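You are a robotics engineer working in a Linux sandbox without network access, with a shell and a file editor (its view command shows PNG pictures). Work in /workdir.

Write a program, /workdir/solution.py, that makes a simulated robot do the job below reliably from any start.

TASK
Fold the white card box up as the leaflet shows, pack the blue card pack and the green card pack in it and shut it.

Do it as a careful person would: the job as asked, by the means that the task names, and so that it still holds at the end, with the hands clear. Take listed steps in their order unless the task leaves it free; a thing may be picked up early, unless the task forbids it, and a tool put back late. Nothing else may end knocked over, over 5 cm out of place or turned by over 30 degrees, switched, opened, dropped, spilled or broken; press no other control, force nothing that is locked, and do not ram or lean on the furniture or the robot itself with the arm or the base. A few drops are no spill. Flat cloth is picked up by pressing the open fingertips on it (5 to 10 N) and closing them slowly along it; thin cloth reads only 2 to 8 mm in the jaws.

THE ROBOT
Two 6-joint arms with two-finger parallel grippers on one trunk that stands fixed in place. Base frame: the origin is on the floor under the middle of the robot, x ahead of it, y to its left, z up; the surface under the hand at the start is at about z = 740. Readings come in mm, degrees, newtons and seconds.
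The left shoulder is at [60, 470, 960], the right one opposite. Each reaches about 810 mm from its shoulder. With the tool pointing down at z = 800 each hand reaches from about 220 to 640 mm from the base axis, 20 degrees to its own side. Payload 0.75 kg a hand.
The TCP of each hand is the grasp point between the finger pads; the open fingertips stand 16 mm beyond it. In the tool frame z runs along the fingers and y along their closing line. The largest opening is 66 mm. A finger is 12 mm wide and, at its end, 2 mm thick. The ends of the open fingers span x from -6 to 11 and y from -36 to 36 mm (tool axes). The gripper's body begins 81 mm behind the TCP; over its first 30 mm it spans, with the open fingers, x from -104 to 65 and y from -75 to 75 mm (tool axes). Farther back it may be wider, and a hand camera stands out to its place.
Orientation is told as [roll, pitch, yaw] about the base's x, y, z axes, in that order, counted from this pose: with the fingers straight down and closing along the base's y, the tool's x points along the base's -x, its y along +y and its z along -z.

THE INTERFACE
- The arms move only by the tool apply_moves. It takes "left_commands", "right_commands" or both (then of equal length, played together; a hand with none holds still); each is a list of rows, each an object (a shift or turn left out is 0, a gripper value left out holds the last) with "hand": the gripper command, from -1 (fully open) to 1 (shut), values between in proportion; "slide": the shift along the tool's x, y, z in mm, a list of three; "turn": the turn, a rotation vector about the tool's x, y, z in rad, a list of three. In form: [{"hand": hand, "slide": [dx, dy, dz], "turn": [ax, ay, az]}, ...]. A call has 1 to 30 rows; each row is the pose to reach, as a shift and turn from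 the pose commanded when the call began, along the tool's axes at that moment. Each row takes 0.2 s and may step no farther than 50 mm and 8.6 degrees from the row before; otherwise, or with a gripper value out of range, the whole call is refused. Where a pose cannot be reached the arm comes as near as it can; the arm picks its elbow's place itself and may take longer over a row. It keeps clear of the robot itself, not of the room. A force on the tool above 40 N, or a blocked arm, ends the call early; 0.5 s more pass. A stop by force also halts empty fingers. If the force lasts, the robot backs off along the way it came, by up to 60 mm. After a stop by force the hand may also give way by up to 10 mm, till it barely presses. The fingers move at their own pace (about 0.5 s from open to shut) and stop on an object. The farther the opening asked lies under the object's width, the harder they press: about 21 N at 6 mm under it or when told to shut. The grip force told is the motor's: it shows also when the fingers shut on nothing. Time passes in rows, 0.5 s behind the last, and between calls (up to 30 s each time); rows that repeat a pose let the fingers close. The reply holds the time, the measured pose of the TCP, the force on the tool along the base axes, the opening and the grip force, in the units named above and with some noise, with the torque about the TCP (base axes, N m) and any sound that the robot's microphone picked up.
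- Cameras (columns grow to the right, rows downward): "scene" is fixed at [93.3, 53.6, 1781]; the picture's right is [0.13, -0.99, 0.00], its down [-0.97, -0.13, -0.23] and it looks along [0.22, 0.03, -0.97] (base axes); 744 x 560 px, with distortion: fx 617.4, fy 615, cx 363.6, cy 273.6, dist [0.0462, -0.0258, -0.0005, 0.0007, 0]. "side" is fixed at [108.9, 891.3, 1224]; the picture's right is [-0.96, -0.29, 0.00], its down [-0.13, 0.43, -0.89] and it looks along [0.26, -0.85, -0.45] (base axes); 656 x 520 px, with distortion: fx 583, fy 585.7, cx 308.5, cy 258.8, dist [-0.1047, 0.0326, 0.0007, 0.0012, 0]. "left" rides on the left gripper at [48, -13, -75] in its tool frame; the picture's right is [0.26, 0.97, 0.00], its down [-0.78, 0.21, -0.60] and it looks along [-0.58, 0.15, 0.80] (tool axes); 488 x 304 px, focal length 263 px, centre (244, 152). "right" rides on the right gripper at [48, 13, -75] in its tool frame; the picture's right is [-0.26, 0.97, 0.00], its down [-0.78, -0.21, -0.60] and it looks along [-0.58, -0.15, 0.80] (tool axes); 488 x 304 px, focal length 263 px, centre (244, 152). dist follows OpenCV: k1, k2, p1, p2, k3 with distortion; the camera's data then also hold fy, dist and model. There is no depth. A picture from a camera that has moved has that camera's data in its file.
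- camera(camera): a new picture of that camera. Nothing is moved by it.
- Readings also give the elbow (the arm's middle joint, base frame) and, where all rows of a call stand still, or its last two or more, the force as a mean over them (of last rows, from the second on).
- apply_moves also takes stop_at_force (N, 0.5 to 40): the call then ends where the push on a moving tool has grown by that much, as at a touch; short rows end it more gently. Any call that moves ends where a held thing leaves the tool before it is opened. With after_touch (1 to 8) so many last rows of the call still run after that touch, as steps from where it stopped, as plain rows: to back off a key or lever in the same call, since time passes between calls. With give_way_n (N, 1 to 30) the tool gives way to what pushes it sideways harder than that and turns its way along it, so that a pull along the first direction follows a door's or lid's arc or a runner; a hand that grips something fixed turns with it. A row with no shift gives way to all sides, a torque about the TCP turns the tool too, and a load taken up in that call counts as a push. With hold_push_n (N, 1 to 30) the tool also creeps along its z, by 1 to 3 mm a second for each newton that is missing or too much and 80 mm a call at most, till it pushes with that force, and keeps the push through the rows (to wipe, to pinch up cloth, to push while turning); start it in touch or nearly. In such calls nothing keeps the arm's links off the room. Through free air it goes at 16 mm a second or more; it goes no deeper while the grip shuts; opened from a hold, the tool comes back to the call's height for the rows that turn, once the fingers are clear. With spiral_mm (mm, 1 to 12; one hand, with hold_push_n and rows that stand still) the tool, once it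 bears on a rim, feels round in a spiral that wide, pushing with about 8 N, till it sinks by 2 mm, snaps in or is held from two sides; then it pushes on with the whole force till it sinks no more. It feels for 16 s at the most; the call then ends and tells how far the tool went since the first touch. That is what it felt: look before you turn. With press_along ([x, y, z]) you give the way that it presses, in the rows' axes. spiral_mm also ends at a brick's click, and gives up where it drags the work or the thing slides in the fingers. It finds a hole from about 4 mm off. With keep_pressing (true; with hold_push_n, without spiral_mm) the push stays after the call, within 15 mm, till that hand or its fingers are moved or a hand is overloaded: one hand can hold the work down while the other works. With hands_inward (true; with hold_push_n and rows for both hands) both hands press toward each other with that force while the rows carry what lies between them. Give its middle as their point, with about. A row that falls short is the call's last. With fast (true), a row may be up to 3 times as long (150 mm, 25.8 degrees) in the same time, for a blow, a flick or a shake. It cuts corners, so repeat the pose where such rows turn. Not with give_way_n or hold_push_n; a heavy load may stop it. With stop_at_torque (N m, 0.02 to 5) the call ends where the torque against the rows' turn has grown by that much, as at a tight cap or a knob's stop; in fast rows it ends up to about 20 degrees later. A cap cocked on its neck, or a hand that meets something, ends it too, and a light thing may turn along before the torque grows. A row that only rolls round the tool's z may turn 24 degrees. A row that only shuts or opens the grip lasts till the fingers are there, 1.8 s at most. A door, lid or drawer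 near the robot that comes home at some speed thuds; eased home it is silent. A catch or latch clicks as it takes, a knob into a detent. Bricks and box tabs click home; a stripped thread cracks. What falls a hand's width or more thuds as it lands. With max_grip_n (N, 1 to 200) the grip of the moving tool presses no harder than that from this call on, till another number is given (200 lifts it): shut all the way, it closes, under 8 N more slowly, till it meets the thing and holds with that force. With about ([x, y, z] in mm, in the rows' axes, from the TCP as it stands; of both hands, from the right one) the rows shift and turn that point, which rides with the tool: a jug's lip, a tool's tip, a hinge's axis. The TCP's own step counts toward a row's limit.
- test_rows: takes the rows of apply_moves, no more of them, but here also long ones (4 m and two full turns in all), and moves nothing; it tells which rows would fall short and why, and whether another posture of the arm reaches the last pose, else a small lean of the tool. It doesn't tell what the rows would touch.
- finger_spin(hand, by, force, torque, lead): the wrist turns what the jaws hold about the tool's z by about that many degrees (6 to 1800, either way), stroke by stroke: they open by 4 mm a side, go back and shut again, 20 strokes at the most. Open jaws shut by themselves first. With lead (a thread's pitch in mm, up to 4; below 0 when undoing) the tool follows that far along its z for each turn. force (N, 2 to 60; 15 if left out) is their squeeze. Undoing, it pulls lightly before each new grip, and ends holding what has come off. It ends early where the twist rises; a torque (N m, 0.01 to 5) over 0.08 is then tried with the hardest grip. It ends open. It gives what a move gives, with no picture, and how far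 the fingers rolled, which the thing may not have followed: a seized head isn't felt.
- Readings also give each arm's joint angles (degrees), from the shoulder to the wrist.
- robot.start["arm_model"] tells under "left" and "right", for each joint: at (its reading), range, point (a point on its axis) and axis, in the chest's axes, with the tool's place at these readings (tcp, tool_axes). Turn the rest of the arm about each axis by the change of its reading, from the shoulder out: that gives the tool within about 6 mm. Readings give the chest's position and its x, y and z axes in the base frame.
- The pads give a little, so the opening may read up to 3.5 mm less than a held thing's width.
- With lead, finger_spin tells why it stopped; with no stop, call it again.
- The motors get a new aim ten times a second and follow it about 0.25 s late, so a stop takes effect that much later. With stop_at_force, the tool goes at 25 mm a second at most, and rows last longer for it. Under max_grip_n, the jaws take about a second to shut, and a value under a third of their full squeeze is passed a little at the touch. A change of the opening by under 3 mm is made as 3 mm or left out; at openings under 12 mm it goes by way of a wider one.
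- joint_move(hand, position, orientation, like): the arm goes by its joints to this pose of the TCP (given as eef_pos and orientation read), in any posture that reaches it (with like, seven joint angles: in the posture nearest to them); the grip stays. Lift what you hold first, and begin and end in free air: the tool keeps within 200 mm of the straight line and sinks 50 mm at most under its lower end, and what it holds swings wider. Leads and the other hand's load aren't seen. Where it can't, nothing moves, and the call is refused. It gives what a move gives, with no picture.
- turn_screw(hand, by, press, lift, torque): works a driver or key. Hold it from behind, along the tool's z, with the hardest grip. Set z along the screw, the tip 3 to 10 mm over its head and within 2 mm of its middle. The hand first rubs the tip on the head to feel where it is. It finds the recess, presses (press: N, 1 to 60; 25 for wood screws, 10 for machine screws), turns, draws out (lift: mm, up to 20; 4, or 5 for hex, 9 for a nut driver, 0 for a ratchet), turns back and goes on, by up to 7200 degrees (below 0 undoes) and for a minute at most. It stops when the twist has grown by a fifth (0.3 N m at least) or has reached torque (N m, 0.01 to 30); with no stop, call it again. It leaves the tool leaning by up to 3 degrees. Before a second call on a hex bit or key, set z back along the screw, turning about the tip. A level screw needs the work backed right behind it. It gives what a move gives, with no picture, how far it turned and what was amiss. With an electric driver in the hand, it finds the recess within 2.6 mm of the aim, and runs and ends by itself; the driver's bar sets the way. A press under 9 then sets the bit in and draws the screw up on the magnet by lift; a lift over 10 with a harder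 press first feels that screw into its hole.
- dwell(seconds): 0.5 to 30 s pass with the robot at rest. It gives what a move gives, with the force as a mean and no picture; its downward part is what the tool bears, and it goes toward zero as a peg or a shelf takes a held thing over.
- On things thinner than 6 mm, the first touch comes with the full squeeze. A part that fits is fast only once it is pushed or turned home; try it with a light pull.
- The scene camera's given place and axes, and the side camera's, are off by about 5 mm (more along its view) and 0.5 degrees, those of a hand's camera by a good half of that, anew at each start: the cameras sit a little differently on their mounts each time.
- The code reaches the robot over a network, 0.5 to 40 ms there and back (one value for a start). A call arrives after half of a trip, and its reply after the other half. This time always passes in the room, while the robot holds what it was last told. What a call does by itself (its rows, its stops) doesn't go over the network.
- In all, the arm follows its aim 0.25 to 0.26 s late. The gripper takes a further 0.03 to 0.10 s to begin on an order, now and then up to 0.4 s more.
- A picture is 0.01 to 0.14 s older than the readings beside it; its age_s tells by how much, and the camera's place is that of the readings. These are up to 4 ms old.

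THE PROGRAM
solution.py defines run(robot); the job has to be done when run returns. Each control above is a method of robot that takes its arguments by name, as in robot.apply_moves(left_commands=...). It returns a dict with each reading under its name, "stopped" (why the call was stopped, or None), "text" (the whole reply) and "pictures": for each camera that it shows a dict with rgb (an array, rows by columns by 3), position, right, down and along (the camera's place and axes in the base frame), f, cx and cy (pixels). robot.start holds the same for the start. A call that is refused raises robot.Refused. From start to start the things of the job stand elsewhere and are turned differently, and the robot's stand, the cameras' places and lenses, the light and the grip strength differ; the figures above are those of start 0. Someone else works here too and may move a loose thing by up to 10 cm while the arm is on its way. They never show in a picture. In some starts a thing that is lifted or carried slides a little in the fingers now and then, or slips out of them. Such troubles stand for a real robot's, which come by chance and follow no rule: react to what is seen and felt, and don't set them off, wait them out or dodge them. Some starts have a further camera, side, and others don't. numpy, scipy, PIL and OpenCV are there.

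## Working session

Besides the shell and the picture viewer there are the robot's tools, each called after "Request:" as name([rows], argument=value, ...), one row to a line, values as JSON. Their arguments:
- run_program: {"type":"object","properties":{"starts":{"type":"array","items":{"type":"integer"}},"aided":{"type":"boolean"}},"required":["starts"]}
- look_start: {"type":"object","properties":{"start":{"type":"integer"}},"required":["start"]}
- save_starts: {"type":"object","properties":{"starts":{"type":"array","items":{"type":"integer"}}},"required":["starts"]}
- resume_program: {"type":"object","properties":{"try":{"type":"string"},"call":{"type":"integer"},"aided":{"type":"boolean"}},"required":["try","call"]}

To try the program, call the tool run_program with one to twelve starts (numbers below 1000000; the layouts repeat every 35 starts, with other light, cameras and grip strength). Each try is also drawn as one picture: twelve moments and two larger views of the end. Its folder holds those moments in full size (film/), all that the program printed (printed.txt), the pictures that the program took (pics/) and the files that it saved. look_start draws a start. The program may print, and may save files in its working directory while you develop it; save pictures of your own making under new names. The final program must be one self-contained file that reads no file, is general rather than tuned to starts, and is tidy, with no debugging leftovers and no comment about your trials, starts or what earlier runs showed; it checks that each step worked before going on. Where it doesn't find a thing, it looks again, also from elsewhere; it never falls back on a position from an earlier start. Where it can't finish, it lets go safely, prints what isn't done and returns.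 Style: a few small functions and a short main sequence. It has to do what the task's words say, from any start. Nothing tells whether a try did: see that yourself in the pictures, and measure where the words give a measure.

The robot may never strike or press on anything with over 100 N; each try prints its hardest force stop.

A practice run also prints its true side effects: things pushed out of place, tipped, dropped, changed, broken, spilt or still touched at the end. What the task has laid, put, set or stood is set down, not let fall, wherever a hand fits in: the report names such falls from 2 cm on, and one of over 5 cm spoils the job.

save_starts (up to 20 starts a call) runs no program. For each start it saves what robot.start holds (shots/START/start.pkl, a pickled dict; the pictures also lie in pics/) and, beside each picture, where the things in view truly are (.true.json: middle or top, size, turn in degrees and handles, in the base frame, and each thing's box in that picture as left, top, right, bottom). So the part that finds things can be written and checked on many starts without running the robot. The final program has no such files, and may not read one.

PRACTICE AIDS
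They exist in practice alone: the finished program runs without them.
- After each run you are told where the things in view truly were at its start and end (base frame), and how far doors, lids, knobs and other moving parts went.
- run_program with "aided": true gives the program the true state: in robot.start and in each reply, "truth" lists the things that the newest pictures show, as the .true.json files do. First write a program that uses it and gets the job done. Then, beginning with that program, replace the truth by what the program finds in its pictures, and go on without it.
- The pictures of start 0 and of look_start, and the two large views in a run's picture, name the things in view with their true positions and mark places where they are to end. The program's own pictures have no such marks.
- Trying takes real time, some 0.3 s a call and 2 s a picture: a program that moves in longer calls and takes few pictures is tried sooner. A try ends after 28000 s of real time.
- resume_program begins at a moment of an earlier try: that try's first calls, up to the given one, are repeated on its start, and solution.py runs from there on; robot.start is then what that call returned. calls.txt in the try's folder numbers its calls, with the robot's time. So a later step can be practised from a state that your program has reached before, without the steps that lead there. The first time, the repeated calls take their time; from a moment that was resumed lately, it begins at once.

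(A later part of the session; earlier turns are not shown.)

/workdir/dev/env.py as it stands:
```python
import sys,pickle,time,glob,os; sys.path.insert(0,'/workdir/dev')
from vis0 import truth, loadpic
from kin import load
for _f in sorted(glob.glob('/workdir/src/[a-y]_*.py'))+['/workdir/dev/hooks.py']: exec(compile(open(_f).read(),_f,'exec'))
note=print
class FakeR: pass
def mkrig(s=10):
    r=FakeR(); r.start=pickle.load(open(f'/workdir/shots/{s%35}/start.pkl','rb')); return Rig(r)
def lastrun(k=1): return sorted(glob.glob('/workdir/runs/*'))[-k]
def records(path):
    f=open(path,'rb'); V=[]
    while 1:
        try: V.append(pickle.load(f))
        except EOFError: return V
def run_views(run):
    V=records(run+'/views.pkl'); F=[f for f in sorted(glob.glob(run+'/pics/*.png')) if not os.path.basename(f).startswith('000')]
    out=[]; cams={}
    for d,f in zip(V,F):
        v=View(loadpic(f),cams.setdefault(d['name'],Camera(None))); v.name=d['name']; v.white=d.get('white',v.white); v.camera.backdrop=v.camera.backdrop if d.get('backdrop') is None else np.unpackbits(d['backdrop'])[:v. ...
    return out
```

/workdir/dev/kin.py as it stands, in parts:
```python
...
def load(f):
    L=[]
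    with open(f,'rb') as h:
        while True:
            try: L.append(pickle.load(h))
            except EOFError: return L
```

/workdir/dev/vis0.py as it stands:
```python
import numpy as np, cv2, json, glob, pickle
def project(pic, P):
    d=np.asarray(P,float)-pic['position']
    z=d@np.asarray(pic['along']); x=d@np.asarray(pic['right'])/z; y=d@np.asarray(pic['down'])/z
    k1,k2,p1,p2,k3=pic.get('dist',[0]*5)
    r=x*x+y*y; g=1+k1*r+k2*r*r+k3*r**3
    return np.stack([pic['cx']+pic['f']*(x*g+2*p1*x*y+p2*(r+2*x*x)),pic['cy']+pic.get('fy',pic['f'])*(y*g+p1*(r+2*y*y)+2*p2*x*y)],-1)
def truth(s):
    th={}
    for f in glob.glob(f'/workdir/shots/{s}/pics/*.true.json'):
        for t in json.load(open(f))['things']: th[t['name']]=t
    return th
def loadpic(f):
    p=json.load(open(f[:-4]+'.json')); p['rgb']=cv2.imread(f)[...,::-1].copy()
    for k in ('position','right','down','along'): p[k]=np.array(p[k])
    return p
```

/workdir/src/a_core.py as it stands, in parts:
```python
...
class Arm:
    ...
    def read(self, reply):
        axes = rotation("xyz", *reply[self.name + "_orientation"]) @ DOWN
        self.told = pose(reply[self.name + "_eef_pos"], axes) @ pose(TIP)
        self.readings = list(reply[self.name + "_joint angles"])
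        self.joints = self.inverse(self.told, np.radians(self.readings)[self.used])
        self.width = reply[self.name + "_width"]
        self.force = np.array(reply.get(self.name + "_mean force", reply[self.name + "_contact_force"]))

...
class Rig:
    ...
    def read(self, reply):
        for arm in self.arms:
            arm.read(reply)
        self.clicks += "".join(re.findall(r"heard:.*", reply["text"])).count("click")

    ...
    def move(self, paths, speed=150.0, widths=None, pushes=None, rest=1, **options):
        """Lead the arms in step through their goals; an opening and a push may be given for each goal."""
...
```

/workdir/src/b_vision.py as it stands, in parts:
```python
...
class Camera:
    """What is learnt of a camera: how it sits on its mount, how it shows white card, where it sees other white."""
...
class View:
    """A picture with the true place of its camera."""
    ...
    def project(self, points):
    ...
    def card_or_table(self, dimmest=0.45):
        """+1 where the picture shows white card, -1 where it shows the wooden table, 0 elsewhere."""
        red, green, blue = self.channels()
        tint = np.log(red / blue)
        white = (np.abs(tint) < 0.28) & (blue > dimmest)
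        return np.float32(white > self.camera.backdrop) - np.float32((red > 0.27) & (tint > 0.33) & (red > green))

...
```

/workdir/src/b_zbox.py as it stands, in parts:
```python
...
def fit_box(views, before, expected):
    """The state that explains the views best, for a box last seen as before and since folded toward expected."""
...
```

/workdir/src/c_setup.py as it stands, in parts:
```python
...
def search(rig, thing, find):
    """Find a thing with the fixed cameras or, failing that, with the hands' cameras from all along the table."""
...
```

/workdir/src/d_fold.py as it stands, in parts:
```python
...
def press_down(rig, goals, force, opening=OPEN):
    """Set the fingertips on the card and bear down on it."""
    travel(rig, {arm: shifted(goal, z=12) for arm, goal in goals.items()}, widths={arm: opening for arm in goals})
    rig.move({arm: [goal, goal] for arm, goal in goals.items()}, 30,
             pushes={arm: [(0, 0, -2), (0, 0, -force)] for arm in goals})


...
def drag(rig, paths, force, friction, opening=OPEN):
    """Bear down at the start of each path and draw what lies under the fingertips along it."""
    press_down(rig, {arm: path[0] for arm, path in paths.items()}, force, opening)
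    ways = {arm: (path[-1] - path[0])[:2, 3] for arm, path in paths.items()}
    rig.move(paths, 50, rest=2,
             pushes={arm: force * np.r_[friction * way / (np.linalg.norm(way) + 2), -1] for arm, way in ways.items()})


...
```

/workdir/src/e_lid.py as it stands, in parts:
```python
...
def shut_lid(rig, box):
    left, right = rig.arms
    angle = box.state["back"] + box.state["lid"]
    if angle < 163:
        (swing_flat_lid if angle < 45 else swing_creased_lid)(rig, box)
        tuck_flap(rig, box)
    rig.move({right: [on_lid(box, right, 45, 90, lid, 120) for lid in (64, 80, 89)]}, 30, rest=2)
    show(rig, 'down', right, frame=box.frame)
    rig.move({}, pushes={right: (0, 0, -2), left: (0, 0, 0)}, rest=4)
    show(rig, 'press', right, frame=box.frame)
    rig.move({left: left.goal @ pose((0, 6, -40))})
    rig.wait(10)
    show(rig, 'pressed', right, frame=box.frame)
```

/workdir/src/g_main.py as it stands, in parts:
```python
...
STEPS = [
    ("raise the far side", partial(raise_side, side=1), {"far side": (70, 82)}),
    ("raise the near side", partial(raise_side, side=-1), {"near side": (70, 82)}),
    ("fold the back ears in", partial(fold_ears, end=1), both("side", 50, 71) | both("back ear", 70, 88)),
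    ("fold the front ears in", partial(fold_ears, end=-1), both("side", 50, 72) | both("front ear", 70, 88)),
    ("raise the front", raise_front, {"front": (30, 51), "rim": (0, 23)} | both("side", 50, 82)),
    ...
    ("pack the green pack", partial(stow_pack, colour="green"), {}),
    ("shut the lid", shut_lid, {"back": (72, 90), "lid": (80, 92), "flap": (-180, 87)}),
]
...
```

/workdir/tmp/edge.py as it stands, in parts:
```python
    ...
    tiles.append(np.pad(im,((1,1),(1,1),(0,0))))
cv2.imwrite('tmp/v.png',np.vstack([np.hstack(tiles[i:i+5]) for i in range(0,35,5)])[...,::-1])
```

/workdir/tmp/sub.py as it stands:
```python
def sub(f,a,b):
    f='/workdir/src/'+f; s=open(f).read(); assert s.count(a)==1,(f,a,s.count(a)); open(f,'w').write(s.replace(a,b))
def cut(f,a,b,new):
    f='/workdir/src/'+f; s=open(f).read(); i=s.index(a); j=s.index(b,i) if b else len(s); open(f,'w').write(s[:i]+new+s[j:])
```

```bash
cd /workdir && dev/log.sh 92 'observe|RETRY|near|!!|offset|calib' 90 200 | head -40; dev/log.sh 92 'observe|RETRY|near|!!|pressed|end' 420 600 | head -40;  dev/log.sh 104 'observe|RETRY|near|!!|offset|calib' 90 200 | head -40; dev/log.sh 101 'observe|offset|calib' 0 75
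```

```text
===== runs/062_start92
93 [375.2 -18.7 17.1] err[-0.6 0.1 -0.9]
99 [380.6 -9.1 24.1] err[-0.2 0.8 -0.9]
120 [384.8 -12.7 25.5] err[ 0.1 0.1 -0.5] SN:83
127 [378.4 -13.6 11.3] err[-0.3 0.3 -0.7] SN:70
133 [374.5 -12.7 8.9] err[-0.2 1.2 -0.1]
139 [370.8 -11.3 6.7] err[ 0.1 0.6 -0.3]
145 [367.3 -11. 5.5] err[-0.4 0.8 -0.5]
151 [366.3 -10.3 4.3] err[ 0.6 0.6 -0.7]
156 [366.3 -10.3 4.3] err[ 0.6 0.6 -0.7]
RETRY the box does not come to its place ['far back ear', 'near back ear']
162 [364.3 -9.8 3.5] err[-0.4 1.1 -0.5]
181 [365.3 -9.5 3.5] err[ 0.6 0.3 -0.5] SF:72 eFB:90 eNB:88
188 [363. -8.9 2.9] err[-0.7 2. -0.1]
checkpoints 35 87 121 182 208 229 255 275 290 301 332 363 381 403 419 least fit 0.78
===== runs/062_start92
446 pressed R[ 18.3 -46.4 64.7] e[-1.7 -0.6 -1.8] F[0 0 2] w40 | box[347 -11 741] 1 t0 SF=90 SN=90 eFB=93 eNB=93 F=90 rim=93 in=86 B=88 lid=92 wF=90 wN=89 flap=88
449 [353.1 -15. -0.1] err[ 0.4 -0.2 -1.1] eNB:85 B:88 lid:69 flap:86/87
RETRY None ['lid']
468 pressed R[ 18.6 -46.4 64.5] e[-1.4 -0.6 -2. ] F[1 1 2] w40 |
471 [351.5 -23.8 1.6] eFB:82
RETRY None ['lid']
490 pressed R[ 19. -45.5 66. ] e[-1. 0.3 -0.5] F[0 1 1] w40 |
493 [351.7 -32.1 2.6]
RETRY None ['lid']
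512 pressed R[ 19.1 -44.7 65.7] e[-0.9 1.1 -0.7] F[0 1 1] w40 |
515 [351.9 -40.5 3.1]
RETRY None ['lid']
checkpoints 35 87 121 182 208 229 255 275 290 301 332 363 381 403 419 least fit 0.78
===== runs/062_start104
104 [380.4 -14.6 26.8] err[ 1.9 -0. 0.8] SN:81
110 [378.4 -13.9 11.8] err[-0.1 -0.3 0.8] SN:70
115 [374.6 -12. 9. ] err[ 0.1 0.6 -0. ]
120 [370.4 -11.3 7.1] err[-0.1 0.3 0.1]
125 [369. -11.3 5.6] err[ 0.5 -0.7 0.6]
130 [366.5 -9.6 4.8] err[0. 0. 0.8]
134 [366.5 -9.6 4.8] err[0. 0. 0.8]
RETRY the box does not come to its place ['far back ear', 'near back ear']
139 [366. -11.9 3.6] err[ 0.5 -0.4 0.6]
144 [360.4 -10. 1.8] err[-1.1 -0.5 0.8]
162 [362.5 -8.9 1.8] err[ 1. -0.3 0.8] SF:72 eFB:90 eNB:90
181 [363. -10.3 1.9] err[ 0.5 -0.7 0.9] eFF:87/88 eNF:90/90
checkpoints 33 74 105 163 182 202 226 245 265 275 304 332 349 370 384 414 least fit 0.89
===== runs/062_start101
calib cameras ['scene', 'right', 'left', 'side']
calib without side
calibrated [385.5 207.6 -27.1] 0.8172043010752689 [-0.9 0.1 0.2 0.8 0.4 -1.1] [ 1.3 0.7 -0.7 -2.7 -1.4 0.2]
offset [-0.5 0.6 0. ]
38 [384.7 206.5 -27.1] err[-0.8 -1.1 1. ]
43 [384.7 206.7 -27.1] err[-0.8 -0.9 1. ]
48 [337.3 28.5 -7.3] err[3.8 0.8 0.8]
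53 [322.8 -5. -1.7] err[4.3 0.4 1.3]
75 [321.2 -10. -3.3] err[2.7 1.4 0.7] SF:81
checkpoints 33 76 least fit 0.9
```

```bash
cd /workdir && cat src/b_zbox.py; sed -n 200,330p src/b_vision.py
```

```text
# ---------------------------------------------------------------- following the box

def cut_lines(name):
    """A panel's cut edges, or the floor's slots, as pairs of end points."""
    if name == "floor":
        return np.array([[(side * 31, -67), (side * 64, -67)] for side in (1, -1)])
    corners = np.array(PANELS[name][3])
    lines = np.stack([corners, np.roll(corners, -1, axis=0)], 1)
    outward = (lines[:, 1] - lines[:, 0])[:, ::-1] * (1, -1)
    return lines[~on_blank(lines.mean(1) + outward / 200)]


SHAPES = {name: np.insert(np.r_[panel[3], cut_lines(name).reshape(-1, 2)], 2, CARD / 2, axis=1)
          for name, panel in PANELS.items()}
TRAY = {"front": 90.1, "rim": 93, "inner": 87, "far side": 90, "near side": 90,
        "far front ear": 90, "near front ear": 90}  # the angles that the locked front wall keeps


class Box:
    """Where the box stands (x, y, yaw) and how far each panel is folded, in degrees."""

    def __init__(self, place):
        self.state = dict(zip(("x", "y", "yaw"), place)) | dict.fromkeys(PANELS, 0.0)

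    @property
    def place(self):
        return np.array([self.state[key] for key in ("x", "y", "yaw")])

    @property
    def frame(self):
        return on_table(*self.place)

    def local(self, place):
        return apply(np.linalg.inv(self.frame), (*place[:2], TABLE_Z))[:2]

    def height_under(self, place):
        """How high the floor or the open lid is at this place; 0 beside them."""
        x, y = self.local(place)
        return (CARD + max(0, y - 74) * np.sin(np.radians(self.state["back"]))) * (abs(x) < 86 and -74 < y < 270)


def panel_shapes(state):
    """For each panel its corners, followed by the ends of its cut lines, in the base frame."""
    frames = {None: on_table(state["x"], state["y"], state["yaw"])}
    for name, (parent, point, axis, _) in PANELS.items():
        point, turn = np.array([*point, CARD / 2]), turned(np.multiply((*axis, 0), np.radians(state[name])))
        frames[name] = frames[parent] @ pose(point - turn @ point, turn)
    return {name: apply(frames[name], shape) for name, shape in SHAPES.items()}


class Evidence:
    """What one picture says, pixel by pixel, for the inside of the card, for its outside and for its cut edges."""

    def __init__(self, view):
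        self.view, self.card = view, view.card_or_table(dimmest=0.3)
        slope = np.hypot(*np.gradient(np.log(view.channels()[2] + 0.1)))
        edge = np.maximum(self.card, 0) + 5 * np.tanh(10 * cv2.GaussianBlur(slope, (0, 0), 0.8)) - 2
        outside = np.maximum(self.card, -0.2)  # lit from the table, it may take on the table's colour
        self.gains = self.card, outside, edge

    def drawing(self, shapes):
        """The box as this camera would see it, its parts numbered like the gains, and the window that it fills."""
        pixels = self.view.project(np.concatenate(list(shapes.values())))
        low = np.clip(pixels.min(0) - 12, 0, np.array(self.card.shape[::-1]) - 1).astype(int)
        window = np.s_[low[1]:max(int(pixels[:, 1].max()) + 12, 1), low[0]:max(int(pixels[:, 0].max()) + 12, 1)]
        pixels = dict(zip(shapes, np.split(np.int32(16 * (pixels - low)), np.cumsum([*map(len, shapes.values())]))))
        middles = {name: shape[:len(PANELS[name][3])].mean(0) for name, shape in shapes.items()}
        image = np.zeros(self.card[window].shape, np.uint8)
        for name in sorted(shapes, key=lambda name: (
                middles[name][2] > TABLE_Z + 22, -np.linalg.norm(middles[name] - self.view.frame[:3, 3]))):
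            outline, cuts = np.split(pixels[name], [len(PANELS[name][3])])
            cv2.fillPoly(image, [outline], 2 if cv2.contourArea(outline, oriented=True) > 0 else 1, shift=4)
            cv2.polylines(image, list(cuts.reshape(-1, 2, 2)), False, 3, shift=4)
        return image, window

    def score(self, shapes):
        image, window = self.drawing(shapes)
        return sum(gain[window][image == part].sum() for part, gain in enumerate(self.gains, 1))


def backdrop(view, box):
    """Where the view shows neither the table nor the box."""
    image, window = Evidence(view).drawing(panel_shapes(box.state))
    surface = view.card_or_table()
    other = surface >= 0
    other[window] &= cv2.dilate(np.uint8((image > 0) & (surface[window] > 0)), np.ones((9, 9))) == 0
    return other


def relocated(picture, state):
    """The state, slid to where its outline matches the picture best."""
    image, window = picture.drawing(panel_shapes(state))
    shape = np.float32(image > 0)
    region = np.pad(picture.card, 110)[window[0].start:, window[1].start:][:len(image) + 220, :image.shape[1] + 220]
    shift = cv2.minMaxLoc(cv2.matchTemplate(region, 2 * shape - cv2.dilate(shape, np.ones((15, 15))), cv2.TM_CCORR))[3]
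    pixels = picture.view.project(np.eye(3, k=-1) + (state["x"], state["y"], TABLE_Z))
    x, y = np.linalg.solve((pixels[1:] - pixels[0]).T, np.subtract(shift, 110))
    return state | {"x": state["x"] + x, "y": state["y"] + y}


def refined(state, steps, merit):
    """Nudge the state by these steps for as long as that makes it better."""
    best = merit(state)
    for size in (2, 2, 1, 1, 0.5, 0.25):
        for key, step in [*steps.items(), *((key, -step) for key, step in steps.items())]:
            while (score := merit(trial := state | {key: state[key] + size * step})) > best:
                state, best = trial, score
    return state


def fit_box(views, before, expected):
    """The state that explains the views best, for a box last seen as before and since folded toward expected."""
    evidence, hoped = [Evidence(view) for view in views], before | expected
    weights = [1] + [0.5] * len(views[1:])
    rigid = TRAY if before["front"] == TRAY["front"] else ()
    steps = {"x": 1, "y": 1, "yaw": 0.4} | {name: 2 for name in PANELS if hoped[name] and name not in rigid}

    def merit(state):
        if not all(-3 <= state[name] <= 96 for name in PANELS):
            return -np.inf
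        shapes = panel_shapes(state)
        surprise = sum(np.log1p(((state[name] - hoped[name]) / 6) ** 2) for name in PANELS)
        return np.dot(weights, [picture.score(shapes) for picture in evidence]) - 12 * surprise

    def located(share):
        guess = {key: before[key] + share * (hoped[key] - before[key]) for key in before}
        yaws = guess["yaw"] + np.arange(-30, 31, 3)
        return max((relocated(evidence[0], guess | {"yaw": yaw}) for yaw in yaws), key=merit)

    def fitted(state):
        for name in [name for name in expected if name in steps]:
            state = max([state] + [state | {name: angle} for angle in range(0, 97, 3)], key=merit)
        return refined(state, steps, merit)

    guesses = [refined(located(1), steps, merit)]
    if expected:
        guesses.append(fitted(max(map(located, (0, 0.5, 0.75, 1.25)), key=merit)))
    state = max(map(fitted, guesses), key=merit)
    area = np.dot(weights, [np.count_nonzero(picture.drawing(panel_shapes(state))[0]) for picture in evidence])
    note('   fit %.2f' % (merit(state) / area))
    return state if merit(state) > 0.4 * area else None
        return None
    xs, ys = x + np.arange(-90, 91, 1.0), y + np.arange(-90, 91, 1.0)
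    outlined = [mask + np.minimum(view.card_or_table(), 0) for view, mask in zip(views, colours)]
    return best_match(np.sum(seen(outlined), 0), xs, ys, 2 * footprint(1) - footprint(1, 6), np.arange(0, 180, 1.5))[0]


def match_blank(view, place, reach):
    """Pair marks of the flat blank with the edges near them: (box points, pixels, normals)."""
    points, outward, is_line = FLAT_MARKS
    frame = on_table(*place)
    world, outward = apply(frame, points), outward @ frame[:3, :3].T
    pixels, normals = view.across(world, np.cross(outward, (0, 0, 1)))
    shifts = np.arange(-reach, reach + 0.1, 0.25)
    wide = 1.5 + 2.5 * np.abs(np.sum((view.project(world + outward) - pixels) * normals, 1, keepdims=True))
    blue = view.rgb[..., 2] / np.percentile(view.rgb[..., 2], 95)

    def level(offset, image=blue):
        return sample(image, pixels[:, None] + normals[:, None] * (shifts + offset)[..., None])

    line = np.minimum(level(-wide), level(wide)) - (level(-wide / 3) + level(0 * wide) + level(wide / 3)) / 3
    score = np.where(is_line[:, None], line, level(-np.ones((1, 1))) - level(np.ones((1, 1))))
    score = np.nan_to_num(score) * (level(0 * wide, view.robot_mask()) == 0)
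    found = score.max(1) > 0.12
    return points[found], (pixels + normals * shifts[score.argmax(1), None])[found], normals[found]


def match_fingers(view, reach):
    """Pair the open fingertips' outline with the edges near it: (tool points, pixels, normals)."""
    points, along = finger_marks()
    pixels, normals = view.across(apply(view.carrier, points), along @ view.carrier[:3, :3].T)
    shifts = np.arange(-reach, reach, 0.1)
    spots = pixels[:, None] + normals[:, None] * shifts[:, None]
    red = np.sqrt(view.rgb[..., 0] + 10)
    score = np.nan_to_num(sample(red, spots + normals[:, None]) - sample(red, spots - normals[:, None]))
    score *= sample(red, spots - 3 * normals[:, None]) < 0.65 * red.max()
    found = score.max(1) > 1
    return points[found], (pixels + normals * shifts[score.argmax(1), None])[found], normals[found]


def misfit(view, frame, match):
    points, pixels, normals = match
    return np.sum((view.project(apply(frame, points)) - pixels) * normals, axis=1)


def fit_blank(views, place):
    """Refine the flat blank's place with the cameras taken as they are."""
    for reach in (10, 5, 3):
        matches = [match_blank(view, place, reach) for view in views]
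        place = least_squares(
            lambda x: np.concatenate([misfit(v, on_table(*x), m) for v, m in zip(views, matches)] + [(x - place) / 50]),
            place, loss="cauchy", f_scale=reach / 4).x
    return place


def fit_rig(rig, views, place):
    """Fit joint zeros, camera mounts and the blank's place to views of the flat blank.

    Gives that place and the share of the marks that agree in the worst hand view.
    """
    spread = np.array([[0.03, 0.02, 0.02, 0.05, 0.05, 0.05]] * 2 + [
        [3, 3, 3, 0.005, 0.005, 0.005] if camera.arm else [6, 6, 10, 0.01, 0.01, 0.01]
        for camera in rig.cameras.values()])

    def install(x):
        rig.left.zero, rig.right.zero, *mounts = x[3:].reshape(-1, 6) * spread
        for camera, mount in zip(rig.cameras.values(), mounts):
            camera.mount = mount
        for view in views:
            view.place()
        return place + x[:3]

    def errors(x):
        frame = on_table(*install(x))
        parts = [misfit(view, frame, match) for view, match in zip(views, blank)]
        parts += [misfit(view, view.carrier, match) for view, match in fingers]
        parts = np.concatenate(parts)
        return np.r_[np.sign(parts) * np.sqrt(np.log1p((parts * 6 / reach) ** 2)), x[:3] / 10, 2 * x[3:]]

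    x = np.zeros(3 + spread.size)
    for reach in (45, 35, 25, 18, 12, 7, 4, 3):
        now = install(x)
        blank = [match_blank(view, now, reach if view.arm else min(reach, 10)) for view in views]
        fingers = [(view, match_fingers(view, min(reach, 22))) for view in views if view.arm]
        x = least_squares(errors, x, max_nfev=8).x
    frame = on_table(*install(x))
    agree = [np.sum(np.abs(misfit(v, frame, m)) < 1.5) / (len(m[0]) + 10) for v, m in zip(views, blank) if v.arm]
    for arm in rig.arms:
        arm.goal = arm.pose
    return install(x), min(agree)


FLAT_MARKS = flat_marks()
```

```bash
cd /workdir && for s in 79 87 91 95 97 99 94; do dev/log.sh $s 'observe' 98 150 | grep -v checkp | cut -d']' -f1 | tr '\n' ' '; echo; done; cat dev/tr.py; python3 dev/tr.py 121 140 runs/062_start92 | head -40
```

```text
===== runs/062_start79 99 [377.8 -11.5 26.  105 [369.8 -14.9 7.5 110 [359.9 -11.1 2.3 128 [360.6 -10.2 2.3 147 [361.6 -10.2 2.3 
===== runs/062_start87 104 [382.5 -11.9 27.  110 [373.1 -12.6 8.6 115 [364.7 -9.7 4.  133 [364.7 -8.9 4.  
===== runs/062_start91 115 [381.4 -11.7 27.7 122 [374.1 -14.6 8.3 128 [362.9 -8.4 3.1 147 [362.9 -7.9 3.  
===== runs/062_start95 100 [380.1 -12.4 25.6 106 [374. -14.7 9.6 111 [364.7 -9.6 4.4 116 [361.6 -11.4 1.8 134 [363. -10.6 1.6 
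===== runs/062_start97 114 [384.4 -15.1 28.  121 [372.2 -11.4 8.2 127 [364. -10.8 3.  146 [365.7 -9.8 2.9 
===== runs/062_start99 115 [380.7 -13.6 27.9 122 [372.6 -12.8 9.  128 [364.3 -11.1 4.2 134 [360.5 -9.1 1.4 
===== runs/062_start94 109 [359.7 -14.7 26.9 116 [362.6 -14.7 7.5 122 [359.9 -10.7 1.9 141 [359.9 -10.7 1.9 
exec(open('/workdir/dev/env.py').read())
a0,a1=int(sys.argv[1]),int(sys.argv[2]); run=sys.argv[3] if len(sys.argv)>3 else lastrun()
rig=mkrig(10)
for d in records(run+'/trace.pkl'):
    if a0<=d['n']<=a1:
        for a in d['moved']:
            x=d[a]; print(d['n'],a[0],x['pose'][:3,3],'e',(x['pose']-x['goal'])[:3,3],'F',x['force'],'q',np.degrees(x['joints']).round(),'trim',np.degrees(x['trim']),'dq',np.degrees(x['joints']+x['zero']-x['goal_joints']), int(clearance(rig,[d[k]['pose'] for k in ('left','right')],[d[k]['width'] for k in ('left','right')])['hands']))
122 l [342.   82.  756.6] e [2.4 0.  1.2] F [ 0.1 -0.5  2. ] q [ 52.  36.  94.   4.  45. -24.] trim [0. 0. 0. 0. 0. 0.] dq [-0.1  0.1 -0.4 -0.5  0.4  0.2] 80
122 r [ 449.3 -147.4  756.1] e [-0.2  0.7  0.7] F [0.9 1.1 0.8] q [ 39.  41.  85.   6.  48. -41.] trim [0. 0. 0. 0. 0. 0.] dq [ 0.  -0.  -0.1  0.1  0.1 -0.2] 80
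123 l [339.7  84.3 742.6] e [ 0.2  2.3 -0.8] F [-0.7  0.4 21. ] q [ 52.  37.  95.   5.  43. -24.] trim [0. 0. 0. 0. 0. 0.] dq [-0.2 -0.   0.2 -0.1  0.  -0.1] 82
123 r [ 448.5 -148.9  743.1] e [-1.  -0.8 -0.3] F [ 1.5  1.2 16.5] q [ 38.  42.  86.   6.  46. -41.] trim [0. 0. 0. 0. 0. 0.] dq [ 0.  -0.2  0.5  0.  -0.4 -0.1] 82
124 l [360.6  97.7 742.7] e [ 2.6  2.7 -0.6] F [-8.   1.1 17.1] q [ 48.  39.  92.   9.  47. -57.] trim [0. 0. 0. 0. 0. 0.] dq [-0.4  0.2 -0.4 -0.2  0.6 -0.1] 83
124 r [ 355.9 -162.4  743.2] e [-2.1 -2.4 -0.2] F [7.5 2.2 9.1] q [ 47.  31. 108.   0.  33.  -3.] trim [0. 0. 0. 0. 0. 0.] dq [ 0.  -0.1  0.2 -0.1  0.5  0.1] 83
125 l [383.3 518.2 933.8] e [ 3.3 -1.8  3.8] F [-2.  -1.5 -0.1] q [ -8.  -3. 115.   0.  70. -67.] trim [0. 0. 0. 0. 0. 0.] dq [ 0.5 -0.1 -0.7 -0.1  0.2  0.6] 772
125 r [ 379.  -469.   932.3] e [-1.   1.   2.3] F [ 0.6  0.5 -2. ] q [  1.  -3. 116.  -1.  68. -58.] trim [0. 0. 0. 0. 0. 0.] dq [ 0.2 -0.3 -0.1 -0.   0.4  0.1] 772
128 l [357.2  89.3 755.4] e [-0.6 -0.1  0. ] F [0.9 0.2 2.4] q [ 50.  37.  93.   5.  45. -26.] trim [0. 0. 0. 0. 0. 0.] dq [ 0.2 -0.   0.  -0.5  0.   0.5] 64
128 r [ 407.3 -158.5  756. ] e [-0.6  2.1  0.6] F [0.1 0.7 1.9] q [ 41.  35.  97.   7.  42. -39.] trim [0. 0. 0. 0. 0. 0.] dq [ 0.2  0.1 -0.3  0.2  0.3 -0.3] 64
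129 l [354.6  91.  742.7] e [-3.2  1.6 -0.7] F [-1.4  2.  18.5] q [ 50.  38.  94.   5.  44. -26.] trim [0. 0. 0. 0. 0. 0.] dq [ 0.2 -0.1  0.4 -0.1  0.3  0.2] 67
129 r [ 405.9 -160.2  743. ] e [-2.1  0.5 -0.4] F [-0.4 -0.2 16.7] q [ 41.  36.  98.   7.  40. -40.] trim [0. 0. 0. 0. 0. 0.] dq [ 0.2 -0.1  0.3  0.  -0.1 -0.3] 67
130 l [353.7  97.8 742.8] e [-4.3  2.8 -0.6] F [-3.5 -1.4 17.6] q [ 49.  38.  94.   7.  45. -40.] trim [0. 0. 0. 0. 0. 0.] dq [ 0.2 -0.1  0.3 -0.3  0.7  0.7] 68
130 r [ 355.5 -161.1  743.2] e [-2.5 -1.1 -0.2] F [7.4 1.8 9.1] q [ 46.  31. 108.   4.  34. -22.] trim [0. 0. 0. 0. 0. 0.] dq [ 0.2 -0.1  0.2 -0.2  0.3 -0.3] 68
131 l [380.5 519.7 932. ] e [ 0.5 -0.3  2. ] F [-1.8 -0.9 -1. ] q [ -9.  -3. 115.   0.  70. -67.] trim [0. 0. 0. 0. 0. 0.] dq [ 0.2 -0.3 -0.  -0.2 -0.   0.1] 773
131 r [ 380.4 -469.   930.7] e [0.4 1.  0.7] F [ 0.9 -0.1 -1.9] q [  2.  -3. 116.  -1.  67. -58.] trim [0. 0. 0. 0. 0. 0.] dq [ 0.3 -0.  -0.1 -0.2  0.1  0.1] 773
134 l [357.1  90.2 754.7] e [-1.1 -0.8 -0.7] F [-0.2 -1.5  2. ] q [ 50.  37.  93.   5.  45. -27.] trim [0. 0. 0. 0. 0. 0.] dq [ 0.1  0.1 -0.1  0.1  0.1 -0.2] 64
134 r [ 397.2 -160.3  756.1] e [-0.6  0.5  0.7] F [0.1 0.6 0.9] q [ 41.  34. 100.   6.  40. -38.] trim [0. 0. 0. 0. 0. 0.] dq [ 0.2 -0.2  0.2 -0.2 -0.1  0.4] 64
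135 l [356.6  92.  742.8] e [-1.6  1.  -0.6] F [ 0.2 -0.7 17.9] q [ 50.  38.  94.   5.  44. -27.] trim [0. 0. 0. 0. 0. 0.] dq [ 0.1 -0.1  0.2  0.   0.  -0.3] 66
135 r [ 396.  -161.5  743.3] e [-1.8 -0.7 -0.1] F [-0.2  0.  17.7] q [ 41.  35. 100.   6.  39. -38.] trim [0. 0. 0. 0. 0. 0.] dq [ 0.2 -0.1  0.3 -0.4  0.   0.4] 66
136 l [355.   97.6 742.6] e [-3.   2.6 -0.7] F [-2.9 -1.5 18.3] q [ 49.  38.  94.   6.  45. -37.] trim [0. 0. 0. 0. 0. 0.] dq [ 0.2 -0.1  0.2 -0.5  0.7  0.5] 66
136 r [ 352.9 -161.4  743.1] e [-5.1 -1.4 -0.3] F [7.2 2.  8.3] q [ 46.  31. 108.   5.  34. -25.] trim [0. 0. 0. 0. 0. 0.] dq [ 0.4 -0.3  0.6 -0.   0.2 -1. ] 66
137 l [381.  521.3 931.8] e [1.  1.3 1.8] F [-2.3  0.  -1.1] q [ -9.  -3. 115.   0.  70. -67.] trim [0. 0. 0. 0. 0. 0.] dq [-0.1 -0.1 -0.2 -0.2  0.1 -0.1] 776
137 r [ 378.3 -470.2  931.6] e [-1.7 -0.2  1.6] F [-0.2  0.2 -2.6] q [  1.  -3. 116.  -1.  67. -58.] trim [0. 0. 0. 0. 0. 0.] dq [-0.  -0.5  0.3  0.   0.1 -0.1] 776
140 l [358.8  93.3 756.4] e [0.3 0.3 1. ] F [-0.2 -0.4  1.8] q [ 50.  36.  94.   5.  45. -27.] trim [0. 0. 0. 0. 0. 0.] dq [ 0.  -0.1 -0.  -0.3  0.1  0.2] 65
140 r [ 387.6 -161.1  755.6] e [-0.8 -0.9  0.2] F [0.  0.3 1.7] q [ 42.  33. 102.   6.  39. -37.] trim [0. 0. 0. 0. 0. 0.] dq [ 0.  -0.2  0.3 -0.2 -0.1  0.3] 65
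```

```bash
cd /workdir && cat dev/env.py; ls tmp/*.py dev/*.py | tr '\n' ' '; grep -l "fit_box" tmp/*.py dev/*.py
```

```text
import sys,pickle,time,glob,os; sys.path.insert(0,'/workdir/dev')
from vis0 import truth, loadpic
from kin import load
for _f in sorted(glob.glob('/workdir/src/[a-y]_*.py'))+['/workdir/dev/hooks.py']: exec(compile(open(_f).read(),_f,'exec'))
note=print
class FakeR: pass
def mkrig(s=10):
    r=FakeR(); r.start=pickle.load(open(f'/workdir/shots/{s%35}/start.pkl','rb')); return Rig(r)
def lastrun(k=1): return sorted(glob.glob('/workdir/runs/*'))[-k]
def records(path):
    f=open(path,'rb'); V=[]
    while 1:
        try: V.append(pickle.load(f))
        except EOFError: return V
def run_views(run):
    V=records(run+'/views.pkl'); F=[f for f in sorted(glob.glob(run+'/pics/*.png')) if not os.path.basename(f).startswith('000')]
    out=[]; cams={}
    for d,f in zip(V,F):
        v=View(loadpic(f),cams.setdefault(d['name'],Camera(None))); v.name=d['name']; v.white=d.get('white',v.white); v.camera.backdrop=v.camera.backdrop if d.get('backdrop') is None else np.unpackbits(d['backdrop'])[:v.rgb[...,0].size].reshape(v.rgb.shape[:2])>0; v.frame=d['frame']; v.carrier=d['carrier']; v.d=d; v.file=f; out.append(v)
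    return out
dev/boxdata.py dev/calfit.py dev/dry.py dev/env.py dev/fingerfit.py dev/flatfit.py dev/hooks.py dev/ident.py dev/kin.py dev/lib0.py dev/mont.py dev/test_find.py dev/tr.py dev/vis0.py dev/x1.py dev/x10.py dev/x11.py dev/x2.py dev/x3.py dev/x4.py dev/x5.py dev/x6.py dev/x7.py dev/x8.py dev/x9.py tmp/d1.py tmp/d10.py tmp/d2.py tmp/d3.py tmp/d4.py tmp/d5.py tmp/d6.py tmp/d7.py tmp/d8.py tmp/d9.py tmp/edge.py tmp/edge2.py tmp/lay.py tmp/mk.py tmp/mk2.py tmp/sub.py tmp/t.py tmp/t2.py tmp/t3.py tmp/t4.py tmp/t5.py tmp/t6.py tmp/tab.py tmp/t.py
tmp/t3.py
```

```bash
cd /workdir && cat tmp/t3.py; cat > tmp/lid.py <<'E'
exec(open('dev/env.py').read())
run=sys.argv[1]; n=int(sys.argv[2])
V=[v for v in run_views(run) if v.name in('scene','side') and abs(v.d['n']-n)<=1]
out=[]
for v in V:
    p=v.project(np.array([350,-10,780.])).astype(int); w=np.s_[max(p[1]-130,0):max(p[1]-130,0)+260,max(p[0]-130,0):max(p[0]-130,0)+260]
    a=v.rgb[w]; b=np.repeat((v.card_or_table(0.3)[w][...,None]+1)*127,3,2)
    out+=[cv2.resize(x,(400,400)) for x in (a,b)]
cv2.imwrite('tmp/v.png',np.hstack(out)[...,::-1])
E
python3 tmp/lid.py runs/062_start92 449
```

```text
exec(open('/workdir/dev/boxdata.py').read()); note=lambda *a:0
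import gzip
D={d['n']:d for d in dataset(['053_start44'])}
cp={(c:=pickle.load(gzip.open(f,'rb')))['n']:c for f in glob.glob('runs/053_start44/cp_*')}
st=cp[109]['extra']['state']
for n in (115,121): st=fit_box(D[n]['views'],st,{})
P=lambda s:' '.join('%s %.1f'%(SHORT.get(k,k),v) for k,v in s.items() if abs(v)>0)
print(P(st)); d=D[140]
e={'far back ear':88,'near back ear':88}
for ex in (e, {'far side':71,'near side':71}|e):
  for nv in (2,1):
    s=fit_box(d['views'][:nv],st,ex); print(P(s),[int(Evidence(v).score(panel_shapes(s))) for v in d['views']])[ WARN:0@3.274] global loadsave.cpp:1063 imwrite_ Unsupported depth image for selected encoder is fallbacked to CV_8U.
```

View /workdir/tmp/v.png

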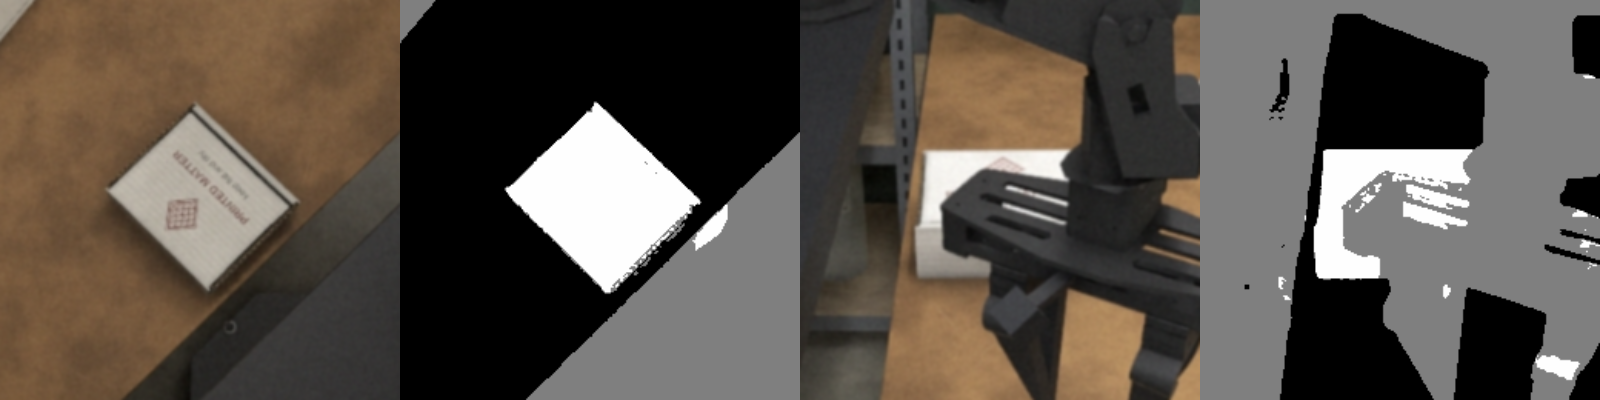

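```bash
cd /workdir && cat dev/boxdata.py; cat tmp/t.py; nproc; grep -l "pressed R" runs/0[5-6]*/log.txt | wc -l; grep -A3 " pressed R" runs/0[5-6]*/log.txt | grep observe | sed 's/runs.//; s/.log.txt//; s/observe.*\] //' | awk '{printf "%s | ", $0} NR%3==0{print ""}'
```

```text
# builds a list of observations with truth
exec(open('/workdir/dev/env.py').read())
import re
def dataset(runs):
    out=[]
    for run in runs:
        run='/workdir/runs/'+run; V=run_views(run); T=records(run+'/trace.pkl')
        import gzip; f=sorted(glob.glob(run+'/cp_*'))[0]; cp=pickle.load((gzip.open if f[-1]=='z' else open)(f,'rb')); off=cp['more']['offset']
        ev=sorted([(d['n'],d['truth']) for d in T]+[(v.d['n'],v.d['truth']) for v in V],key=lambda e:e[0])
        for a,b in zip(V,V[1:]):
            if (a.name,b.name)==('scene','side') and a.d['n']>30:
                n=b.d['n']; t={}
                for m,tr in sorted(ev,key=lambda e:-abs(e[0]-n+0.4)):
                    if -4<=m-n<=3: t.update(tr)
                past={}
                for m,tr in ev:
                    if m<=n: past.update(tr)
                past.update(t)
                if 'box' not in t: continue
                yaw=t['box']['yaw']
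                ax=[np.degrees(np.arctan(t[k]['axis'][1]/t[k]['axis'][0])) for k in ('B','F','lid','rim') if k in t and 'axis' in t[k]]
                if ax: yaw=(yaw+ax[0])/2
                st=dict(x=t['box']['centre'][0]+off[0],y=t['box']['centre'][1]+off[1],yaw=yaw,floor=0)|{LONG[k]:(past[k]['now'] if k in past else 0) for k in LONG}
                for v in (a,b):
                    if not np.any(v.camera.backdrop): bx=Box((0,0,0)); bx.state=st; v.camera.backdrop=backdrop(v,bx)
                out.append(dict(run=run[14:],n=n,views=[a,b],state=st,packs={c:np.array((*t[c+' card pack']['centre'][:2],t[c+' card pack']['yaw']))+off for c in SLOTS if c+' card pack' in t},sure=[LONG[k] for k in LONG if k in t]))
    return out
def overlay(v,state,k=1.5,size=(480,300),draw=True):
    sh=panel_shapes(state); p=v.project(apply(on_table(state['x'],state['y'],state['yaw']),(0,60,20)))
    M=np.array([[k,0,size[0]/2-k*p[0]],[0,k,size[1]/2-k*p[1]]]); im=cv2.warpAffine(cv2.imread(v.file),M,size,flags=cv2.INTER_CUBIC)
    for n,s in sh.items() if draw else (): cv2.polylines(im,[np.int32(16*(v.project(s[:len(PANELS[n][3])])*k+M[:,2]))],True,(255,0,255),1,cv2.LINE_AA,4)
    return im
SHORT={v:k for k,v in LONG.items()}

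def evid(v,state,k=1.5,size=(480,300)):
    e=Evidence(v); f=v.file; cv2.imwrite('/workdir/tmp/m2.png',np.uint8(np.clip(np.dstack([e.card*90+100,e.card*90+100,(e.gains[2]-np.maximum(e.card,0))*40+80]),0,255))); v.file='/workdir/tmp/m2.png'
    im=overlay(v,state,k,size,False); v.file=f; return im
import os; os.environ['OMP_NUM_THREADS']=os.environ['OPENBLAS_NUM_THREADS']='1'
exec(open('/workdir/dev/boxdata.py').read())
cv2.setNumThreads(0); note=lambda *a:0
RUNS=os.environ.get('RUNS','049_start10 049_start5 050_start7 050_start24 034_start2 034_start0').split()
D=dataset(RUNS)
EXP=[{k:v[1] for k,v in s[2].items()} for s in STEPS if s[2]]
CASES=[]; g=np.random.default_rng(0)
def noisy(st,amp=4):
    st={k:(v+g.uniform(-amp,amp) if abs(v)>2.5 or k in ('x','y','yaw') else 0) for k,v in st.items()}
    st={k:(min(max(v,-3),96) if k in PANELS else v) for k,v in st.items()}
    if st['rim']>80: st|=TRAY
    return st
for p,d in zip(D,D[1:]):
    if p['run']!=d['run']: continue
    a,b=p['state'],d['state']
    gain=[sum(abs(a[k]-v)-abs(b[k]-v) for k,v in e.items())-0.3*sum(abs(b[k]-v) for k,v in e.items()) for e in EXP]; e=EXP[np.argmax(gain)]
    if max(gain)>18: CASES+= [('done',d,noisy(a),e),('not',p,noisy(a),e)]
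    elif g.random()<0.4: CASES.append(('same',d,noisy(b,7),{}))
def one(a):
    i,nv=a; kind,d,before,e=CASES[i]; t=time.process_time(); s=fit_box(d['views'][:nv],before,e); return s,time.process_time()-t
def test(nv,verbose=False):
    from multiprocessing import Pool
    with Pool(2) as P: R=P.map(one,[(i,nv) for i in range(len(CASES))],4)
    E=[];A=[];bad=[]
    for (kind,d,before,e),(s,t) in zip(CASES,R):
        st=d['state']
        if s is None: bad.append('%s:%d NONE'%(d['run'],d['n'])); continue
        E.append([s[k]-st[k] for k in ('x','y','yaw')]); ks=[k for k in LONG.values() if (k in e or before[k]) and not (k in TRAY and before['rim']==TRAY['rim'])]
        A+=[(k,s[k]-st[k]) for k in ks if k in d['sure'] and abs(s[k]-st[k])<20]
        w=['%s=%.0f/%.0f'%(SHORT[k],s[k],st[k]) for k in ks if abs(s[k]-st[k])>(12 if k in d['sure'] else 20)]
        if np.abs(E[-1]).max()>3: w.append(str(np.round(E[-1],1)))
        if w: bad.append('%s:%d %s '%(d['run'][9:],d['n'],kind)+' '.join(w))
    E=np.array(E); np.set_printoptions(precision=2)
    return 'n%d %.1fs rms %s max %s '%(len(R),np.mean([r[1] for r in R]),np.sqrt((E**2).mean(0)),np.abs(E).max(0))+' '.join('%s %.0f/%.0f'%(SHORT[k],np.mean(a),np.std(a)) for k in SHORT if (a:=[e for n,e in A if n==k]))+'\n    %d bad: '%len(bad)+'; '.join(bad)[:int(os.environ.get('LEN',900))]
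if __name__=='__main__':
  for ch in sys.argv[1:]:
    old={k:globals()[k] for k in re.findall(r'(\w+)=',ch)}; exec(ch)
    print(ch)
    for nv in os.environ.get('NV','21'): print('  ',nv,test(int(nv)),flush=True)
    globals().update(old)
2
54
050_start24-418 eNB:80 B:84 lid:99 wF:108 wN:82 flap:87/86 | 050_start7-536 eNB:108 B:82 lid:102 flap:52/86 | 051_start1-426 B:84 lid:100 wN:85 flap:42/86 | 
051_start11-390 eFB:83 eNB:82 B:84 lid:96 wN:102 flap:69/87 | 051_start23-409 eNB:86 B:92 lid:100 wN:82 flap:45/86 | 051_start3-399 eNB:83 B:87 lid:120 flap:-4/87 | 
051_start8-393 eNB:80 B:79 lid:115 flap:22/88 | 051_start8-402 flap:22/86 | 051_start8-411 flap:22/85 | 
051_start8-420 flap:22/85 | 052_start18-420 B:81 lid:96 flap:80/89 | 052_start2-421 B:84 lid:92 wN:96 flap:87/89 | 
052_start21-412 B:81 lid:96 flap:76/87 | 052_start26-401 B:84 lid:95 wN:96 flap:66/87 | 052_start31-420 B:84 lid:92 flap:86/88 | 
053_start35-385 eNB:80 B:88 lid:96 flap:54/89 | 053_start39-367 B:83 lid:92 flap:72/88 | 053_start41-391 B:80 lid:91 flap:88/88 | 
053_start44-422 B:81 lid:96 flap:83/88 | 053_start47-441 B:40 lid:57/50 wF:87 flap:72 | 053_start47-481 wN:84/86 flap:60/50 | 
053_start47-505 eNB:82/94 wF:81/92 flap:51/50 | 053_start48-421 B:88 lid:92 flap:70/88 | 053_start50-407 eNB:78 B:85 lid:96 wF:96 wN:76 flap:78/88 | 
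053_start55-377 B:84 lid:93 flap:86/88 | 054_start47-446 B:85 lid:92 flap:87/87 | 055_start47-446 B:84 lid:94 flap:85/87 | 
056_start47-441 eNB:75 B:49 lid:46/51 flap:54 | 056_start47-458 flap:79 | 056_start47-480 eFB:90 eNB:90 | 
056_start47-502 flap:40/37 | 057_start47-441 B:51 lid:46/51 flap:50 | 057_start47-458  | 
057_start47-480 B:83 lid:87 wN:95 flap:80/87 | 058_start49-372 eNB:82 B:90 lid:76 flap:83/88 | 058_start49-380 lid:93 flap:72/87 | 
058_start51-383 B:86 lid:92 flap:87/88 | 058_start54-377 B:86 lid:92 flap:74/88 | 058_start57-380 eNB:82 B:86 lid:92 wN:96 flap:70/88 | 
058_start60-426 B:84 lid:95 wN:81 flap:51/89 | 058_start62-403 B:86 lid:93 flap:70/87 | 058_start63-373 B:86 lid:90 flap:72/87 | 
058_start64-421 B:82 lid:96 wN:96 flap:79/87 | 058_start65-406 eNB:78 B:86 lid:92 wN:96 flap:86/88 | 060_start52-398 B:84 lid:93 flap:86/87 | 
060_start67-404 B:80 lid:96 wF:88 flap:84/88 | 060_start67-412  | 060_start67-420  | 
060_start67-428  | 060_start68-378 B:82 lid:96 wN:79 flap:84/86 | 060_start69-461 B:84 lid:95 flap:86/88 | 
060_start70-414 eFB:82 B:83 lid:90 flap:80/88 | 060_start71-371 B:82 lid:92 flap:87/88 | 060_start73-383 B:78 lid:96 flap:84/86 | 
060_start73-391  | 060_start74-423 eNB:84 B:87 lid:90 flap:57/87 | 060_start75-398 B:84 lid:96 wF:88 flap:82/87 | 
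060_start76-375 B:84 lid:94 flap:87/87 | 062_start102-396 B:80 lid:96 flap:83/88 | 062_start104-413 eNB:86 B:86 lid:90 flap:76/88 | 
062_start79-376 eNB:86 B:96 lid:96 wN:85 flap:46/88 | 062_start87-386 B:86 lid:90 flap:86/89 | 062_start88-404 eFB:84 B:86 lid:92 flap:74/88 | 
062_start91-422 B:92 lid:94 flap:86/88 | 062_start92-449 eNB:85 B:88 lid:69 flap:86/87 | 062_start92-471 eFB:82 | 
062_start92-493  | 062_start92-515  | 062_start94-400 B:87 lid:92 flap:54/87 | 
062_start95-383 B:81 lid:95 flap:84/88 | 062_start97-410 B:83 lid:96 flap:84/88 | 062_start99-421 eNB:85 B:88 lid:90 flap:74/88 | 
```

```bash
cd /workdir && cat > tmp/t7.py <<'E'
import os; os.environ['OMP_NUM_THREADS']=os.environ['OPENBLAS_NUM_THREADS']='1'
exec(open('/workdir/dev/boxdata.py').read()); import gzip
cv2.setNumThreads(0); note=lambda *a:0
def load_run(run):
    L=open(run+'/log.txt').read()
    m=re.search(r'pressed R.*\n(?:.*\n){0,3}?(\d+) observe',L)
    if L.startswith('resumed') or not m: return
    n=int(m[1]); cps=[pickle.load(gzip.open(f,'rb')) for f in glob.glob(run+'/cp_*')]
    cp=max([c for c in cps if c['n']<n],key=lambda c:c['n'])
    V=records(run+'/views.pkl'); F=[f for f in sorted(glob.glob(run+'/pics/*.png')) if not os.path.basename(f).startswith('000')]
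    out=[]
    for d,f in zip(V,F):
        if d['name'] in('scene','side') and n-1<=d['n']<=n:
            c=Camera(None); _,c.white,c.backdrop=cp['cameras'][d['name']]; v=View(loadpic(f),c); v.frame=d['frame']; v.file=f; out.append(v)
    return run[5:].replace('_start',':'),out,cp['extra']['state']
D=[d for r in sorted(glob.glob('runs/05[238]*')+glob.glob('runs/06*')) if (d:=load_run(r))]
E={k:v[1] for k,v in STEPS[-1][2].items()}
def one(a):
    r,V,st=D[a[0]]; s=fit_box(V[:a[1]],st,E); return (s['back'],s['lid']) if s else (0,0)
from multiprocessing import Pool
for ch in sys.argv[1:]:
    exec(ch); print(ch)
    for nv in (2,1):
        with Pool(2) as P: R=np.array(P.map(one,[(i,nv) for i in range(len(D))]))
        print(nv,len(R),np.median(R,0),[(d[0],int(r[0]),int(r[1])) for d,r in zip(D,R) if r[0]<80 or r[1]<85],flush=True)
E
time python3 tmp/t7.py 0 "SHAPES['lid']=np.r_[SHAPES['lid'],[(-76,270.1,0),(76,270.1,0)]]"
```

```text
0
2 43 [84.5 93. ] [('053:47', 40, 57), ('058:49', 90, 75), ('060:67', 79, 95), ('060:70', 91, 76), ('060:73', 78, 96), ('062:92', 88, 69)]
1 43 [85.5 92. ] [('052:18', 96, 69), ('052:21', 86, 79), ('053:47', 48, 46), ('058:49', 90, 75), ('058:64', 90, 78), ('060:67', 79, 95), ('060:70', 90, 75), ('060:73', 78, 96), ('062:88', 78, 96), ('062:92', 90, 76)]
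SHAPES['lid']=np.r_[SHAPES['lid'],[(-76,270.1,0),(76,270.1,0)]]
2 43 [86. 92.] [('052:26', 84, 72), ('053:47', 51, 45), ('058:49', 86, 78), ('060:73', 78, 96), ('062:92', 89, 72)]
1 43 [86. 92.] [('052:18', 95, 66), ('052:21', 90, 72), ('053:47', 51, 45), ('058:49', 86, 78), ('060:70', 93, 72), ('060:73', 78, 96), ('062:88', 78, 96)]
real	2m59.642s
user	5m29.684s
sys	0m0.959s
```

```bash
cd /workdir && python3 - <<'E'
exec(open('tmp/sub.py').read())
sub('g_main.py','{"back": (72, 90), "lid": (80, 92), "flap": (-180, 87)}','{"back": (68, 90), "lid": (60, 92), "flap": (-180, 87)}')
sub('e_lid.py','if angle < 163:','if angle < 140:')
sub('g_main.py','{"far side": (70, 82)}','{"far side": (60, 82)}')
sub('g_main.py','{"near side": (70, 82)}','{"near side": (60, 82)}')
sub('d_fold.py','''    press_down(rig, {arm: path[0] for arm, path in paths.items()}, force, opening)
    ways = {arm: (path[-1] - path[0])[:2, 3] for arm, path in paths.items()}
    rig.move(paths, 50, rest=2,
             pushes={arm: force * np.r_[friction * way / (np.linalg.norm(way) + 2), -1] for arm, way in ways.items()})
''','''    def push(path):
        way = (path[-1] - path[0])[:2, 3]
        way /= np.linalg.norm(way) + 2
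        return np.r_[force * friction * way, 7 * min(way[0], 0) - force]  # joint friction lightens a hand that draws in

    press_down(rig, {arm: path[0] for arm, path in paths.items()}, force, opening)
    rig.move(paths, 50, pushes={arm: push(path) for arm, path in paths.items()}, rest=2)
''')
E
cat tmp/t4.py; python3 tmp/t4.py '062_*'
```

```text
exec(open('/workdir/dev/env.py').read())
import collections
S=collections.defaultdict(list)
for run in sorted(sum([glob.glob('runs/'+p) for p in sys.argv[1:]],[])):
    ev=sorted([(d['n'],d['truth']) for d in records(run+'/trace.pkl')+records(run+'/views.pkl')],key=lambda e:e[0])
    for l in open(run+'/log.txt'):
        if l.startswith('CHECK'):
            n=int(l.split()[-3]); t={}
            for m,tr in ev:
                if n-5<=m<=n: t.update(tr)
            S[l[11:l.index(' call ')]].append({k:t[k]['now'] for k in ORDER if k in t})
last={}
for s,L in S.items():
    o=''
    for k in ORDER:
        a=[d[k] for d in L if k in d]
        if a and abs(np.mean(a)-last.get(k,0))>2: o+=' %s %.0f..%.0f..%.0f'%(k,min(a),np.mean(a),max(a)); last[k]=np.mean(a)
    print(s,len(L),o)
calibrated 12 
raise the far side 12  SF 81..82..83
raise the near side 11  SN 80..82..83
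fold the back ears in 11  SF 71..72..73 SN 67..69..71 eFB 86..88..88 eNB 89..90..90
fold the front ears in 11  SN 67..72..74 eFF 86..87..89 eNF 89..90..90
raise the front 11  SF 81..82..83 SN 81..82..83 F 51..51..51 rim 21..23..24
roll the front in and lock it 11  SF 89..89..90 SN 89..90..91 eFF 90..90..90 F 90..90..90 rim 86..91..95 in 84..88..93
square the back ears 11  eFB 91..93..93 eNB 94..94..94 rim 93..94..94 in 85..86..86
raise the back 11  B 28..29..29
lay the lid open 11  B -0..0..0
fold the far wing in 11  B 2..3..4 wF 89..90..93
fold the near wing in 11  wN 88..89..90
fold the flap in 11  B 6..7..8 flap 65..68..70
pack the blue pack 11 
pack the green pack 11 
shut the lid 10  B 88..89..90 lid 90..91..92 flap 87..88..89
```

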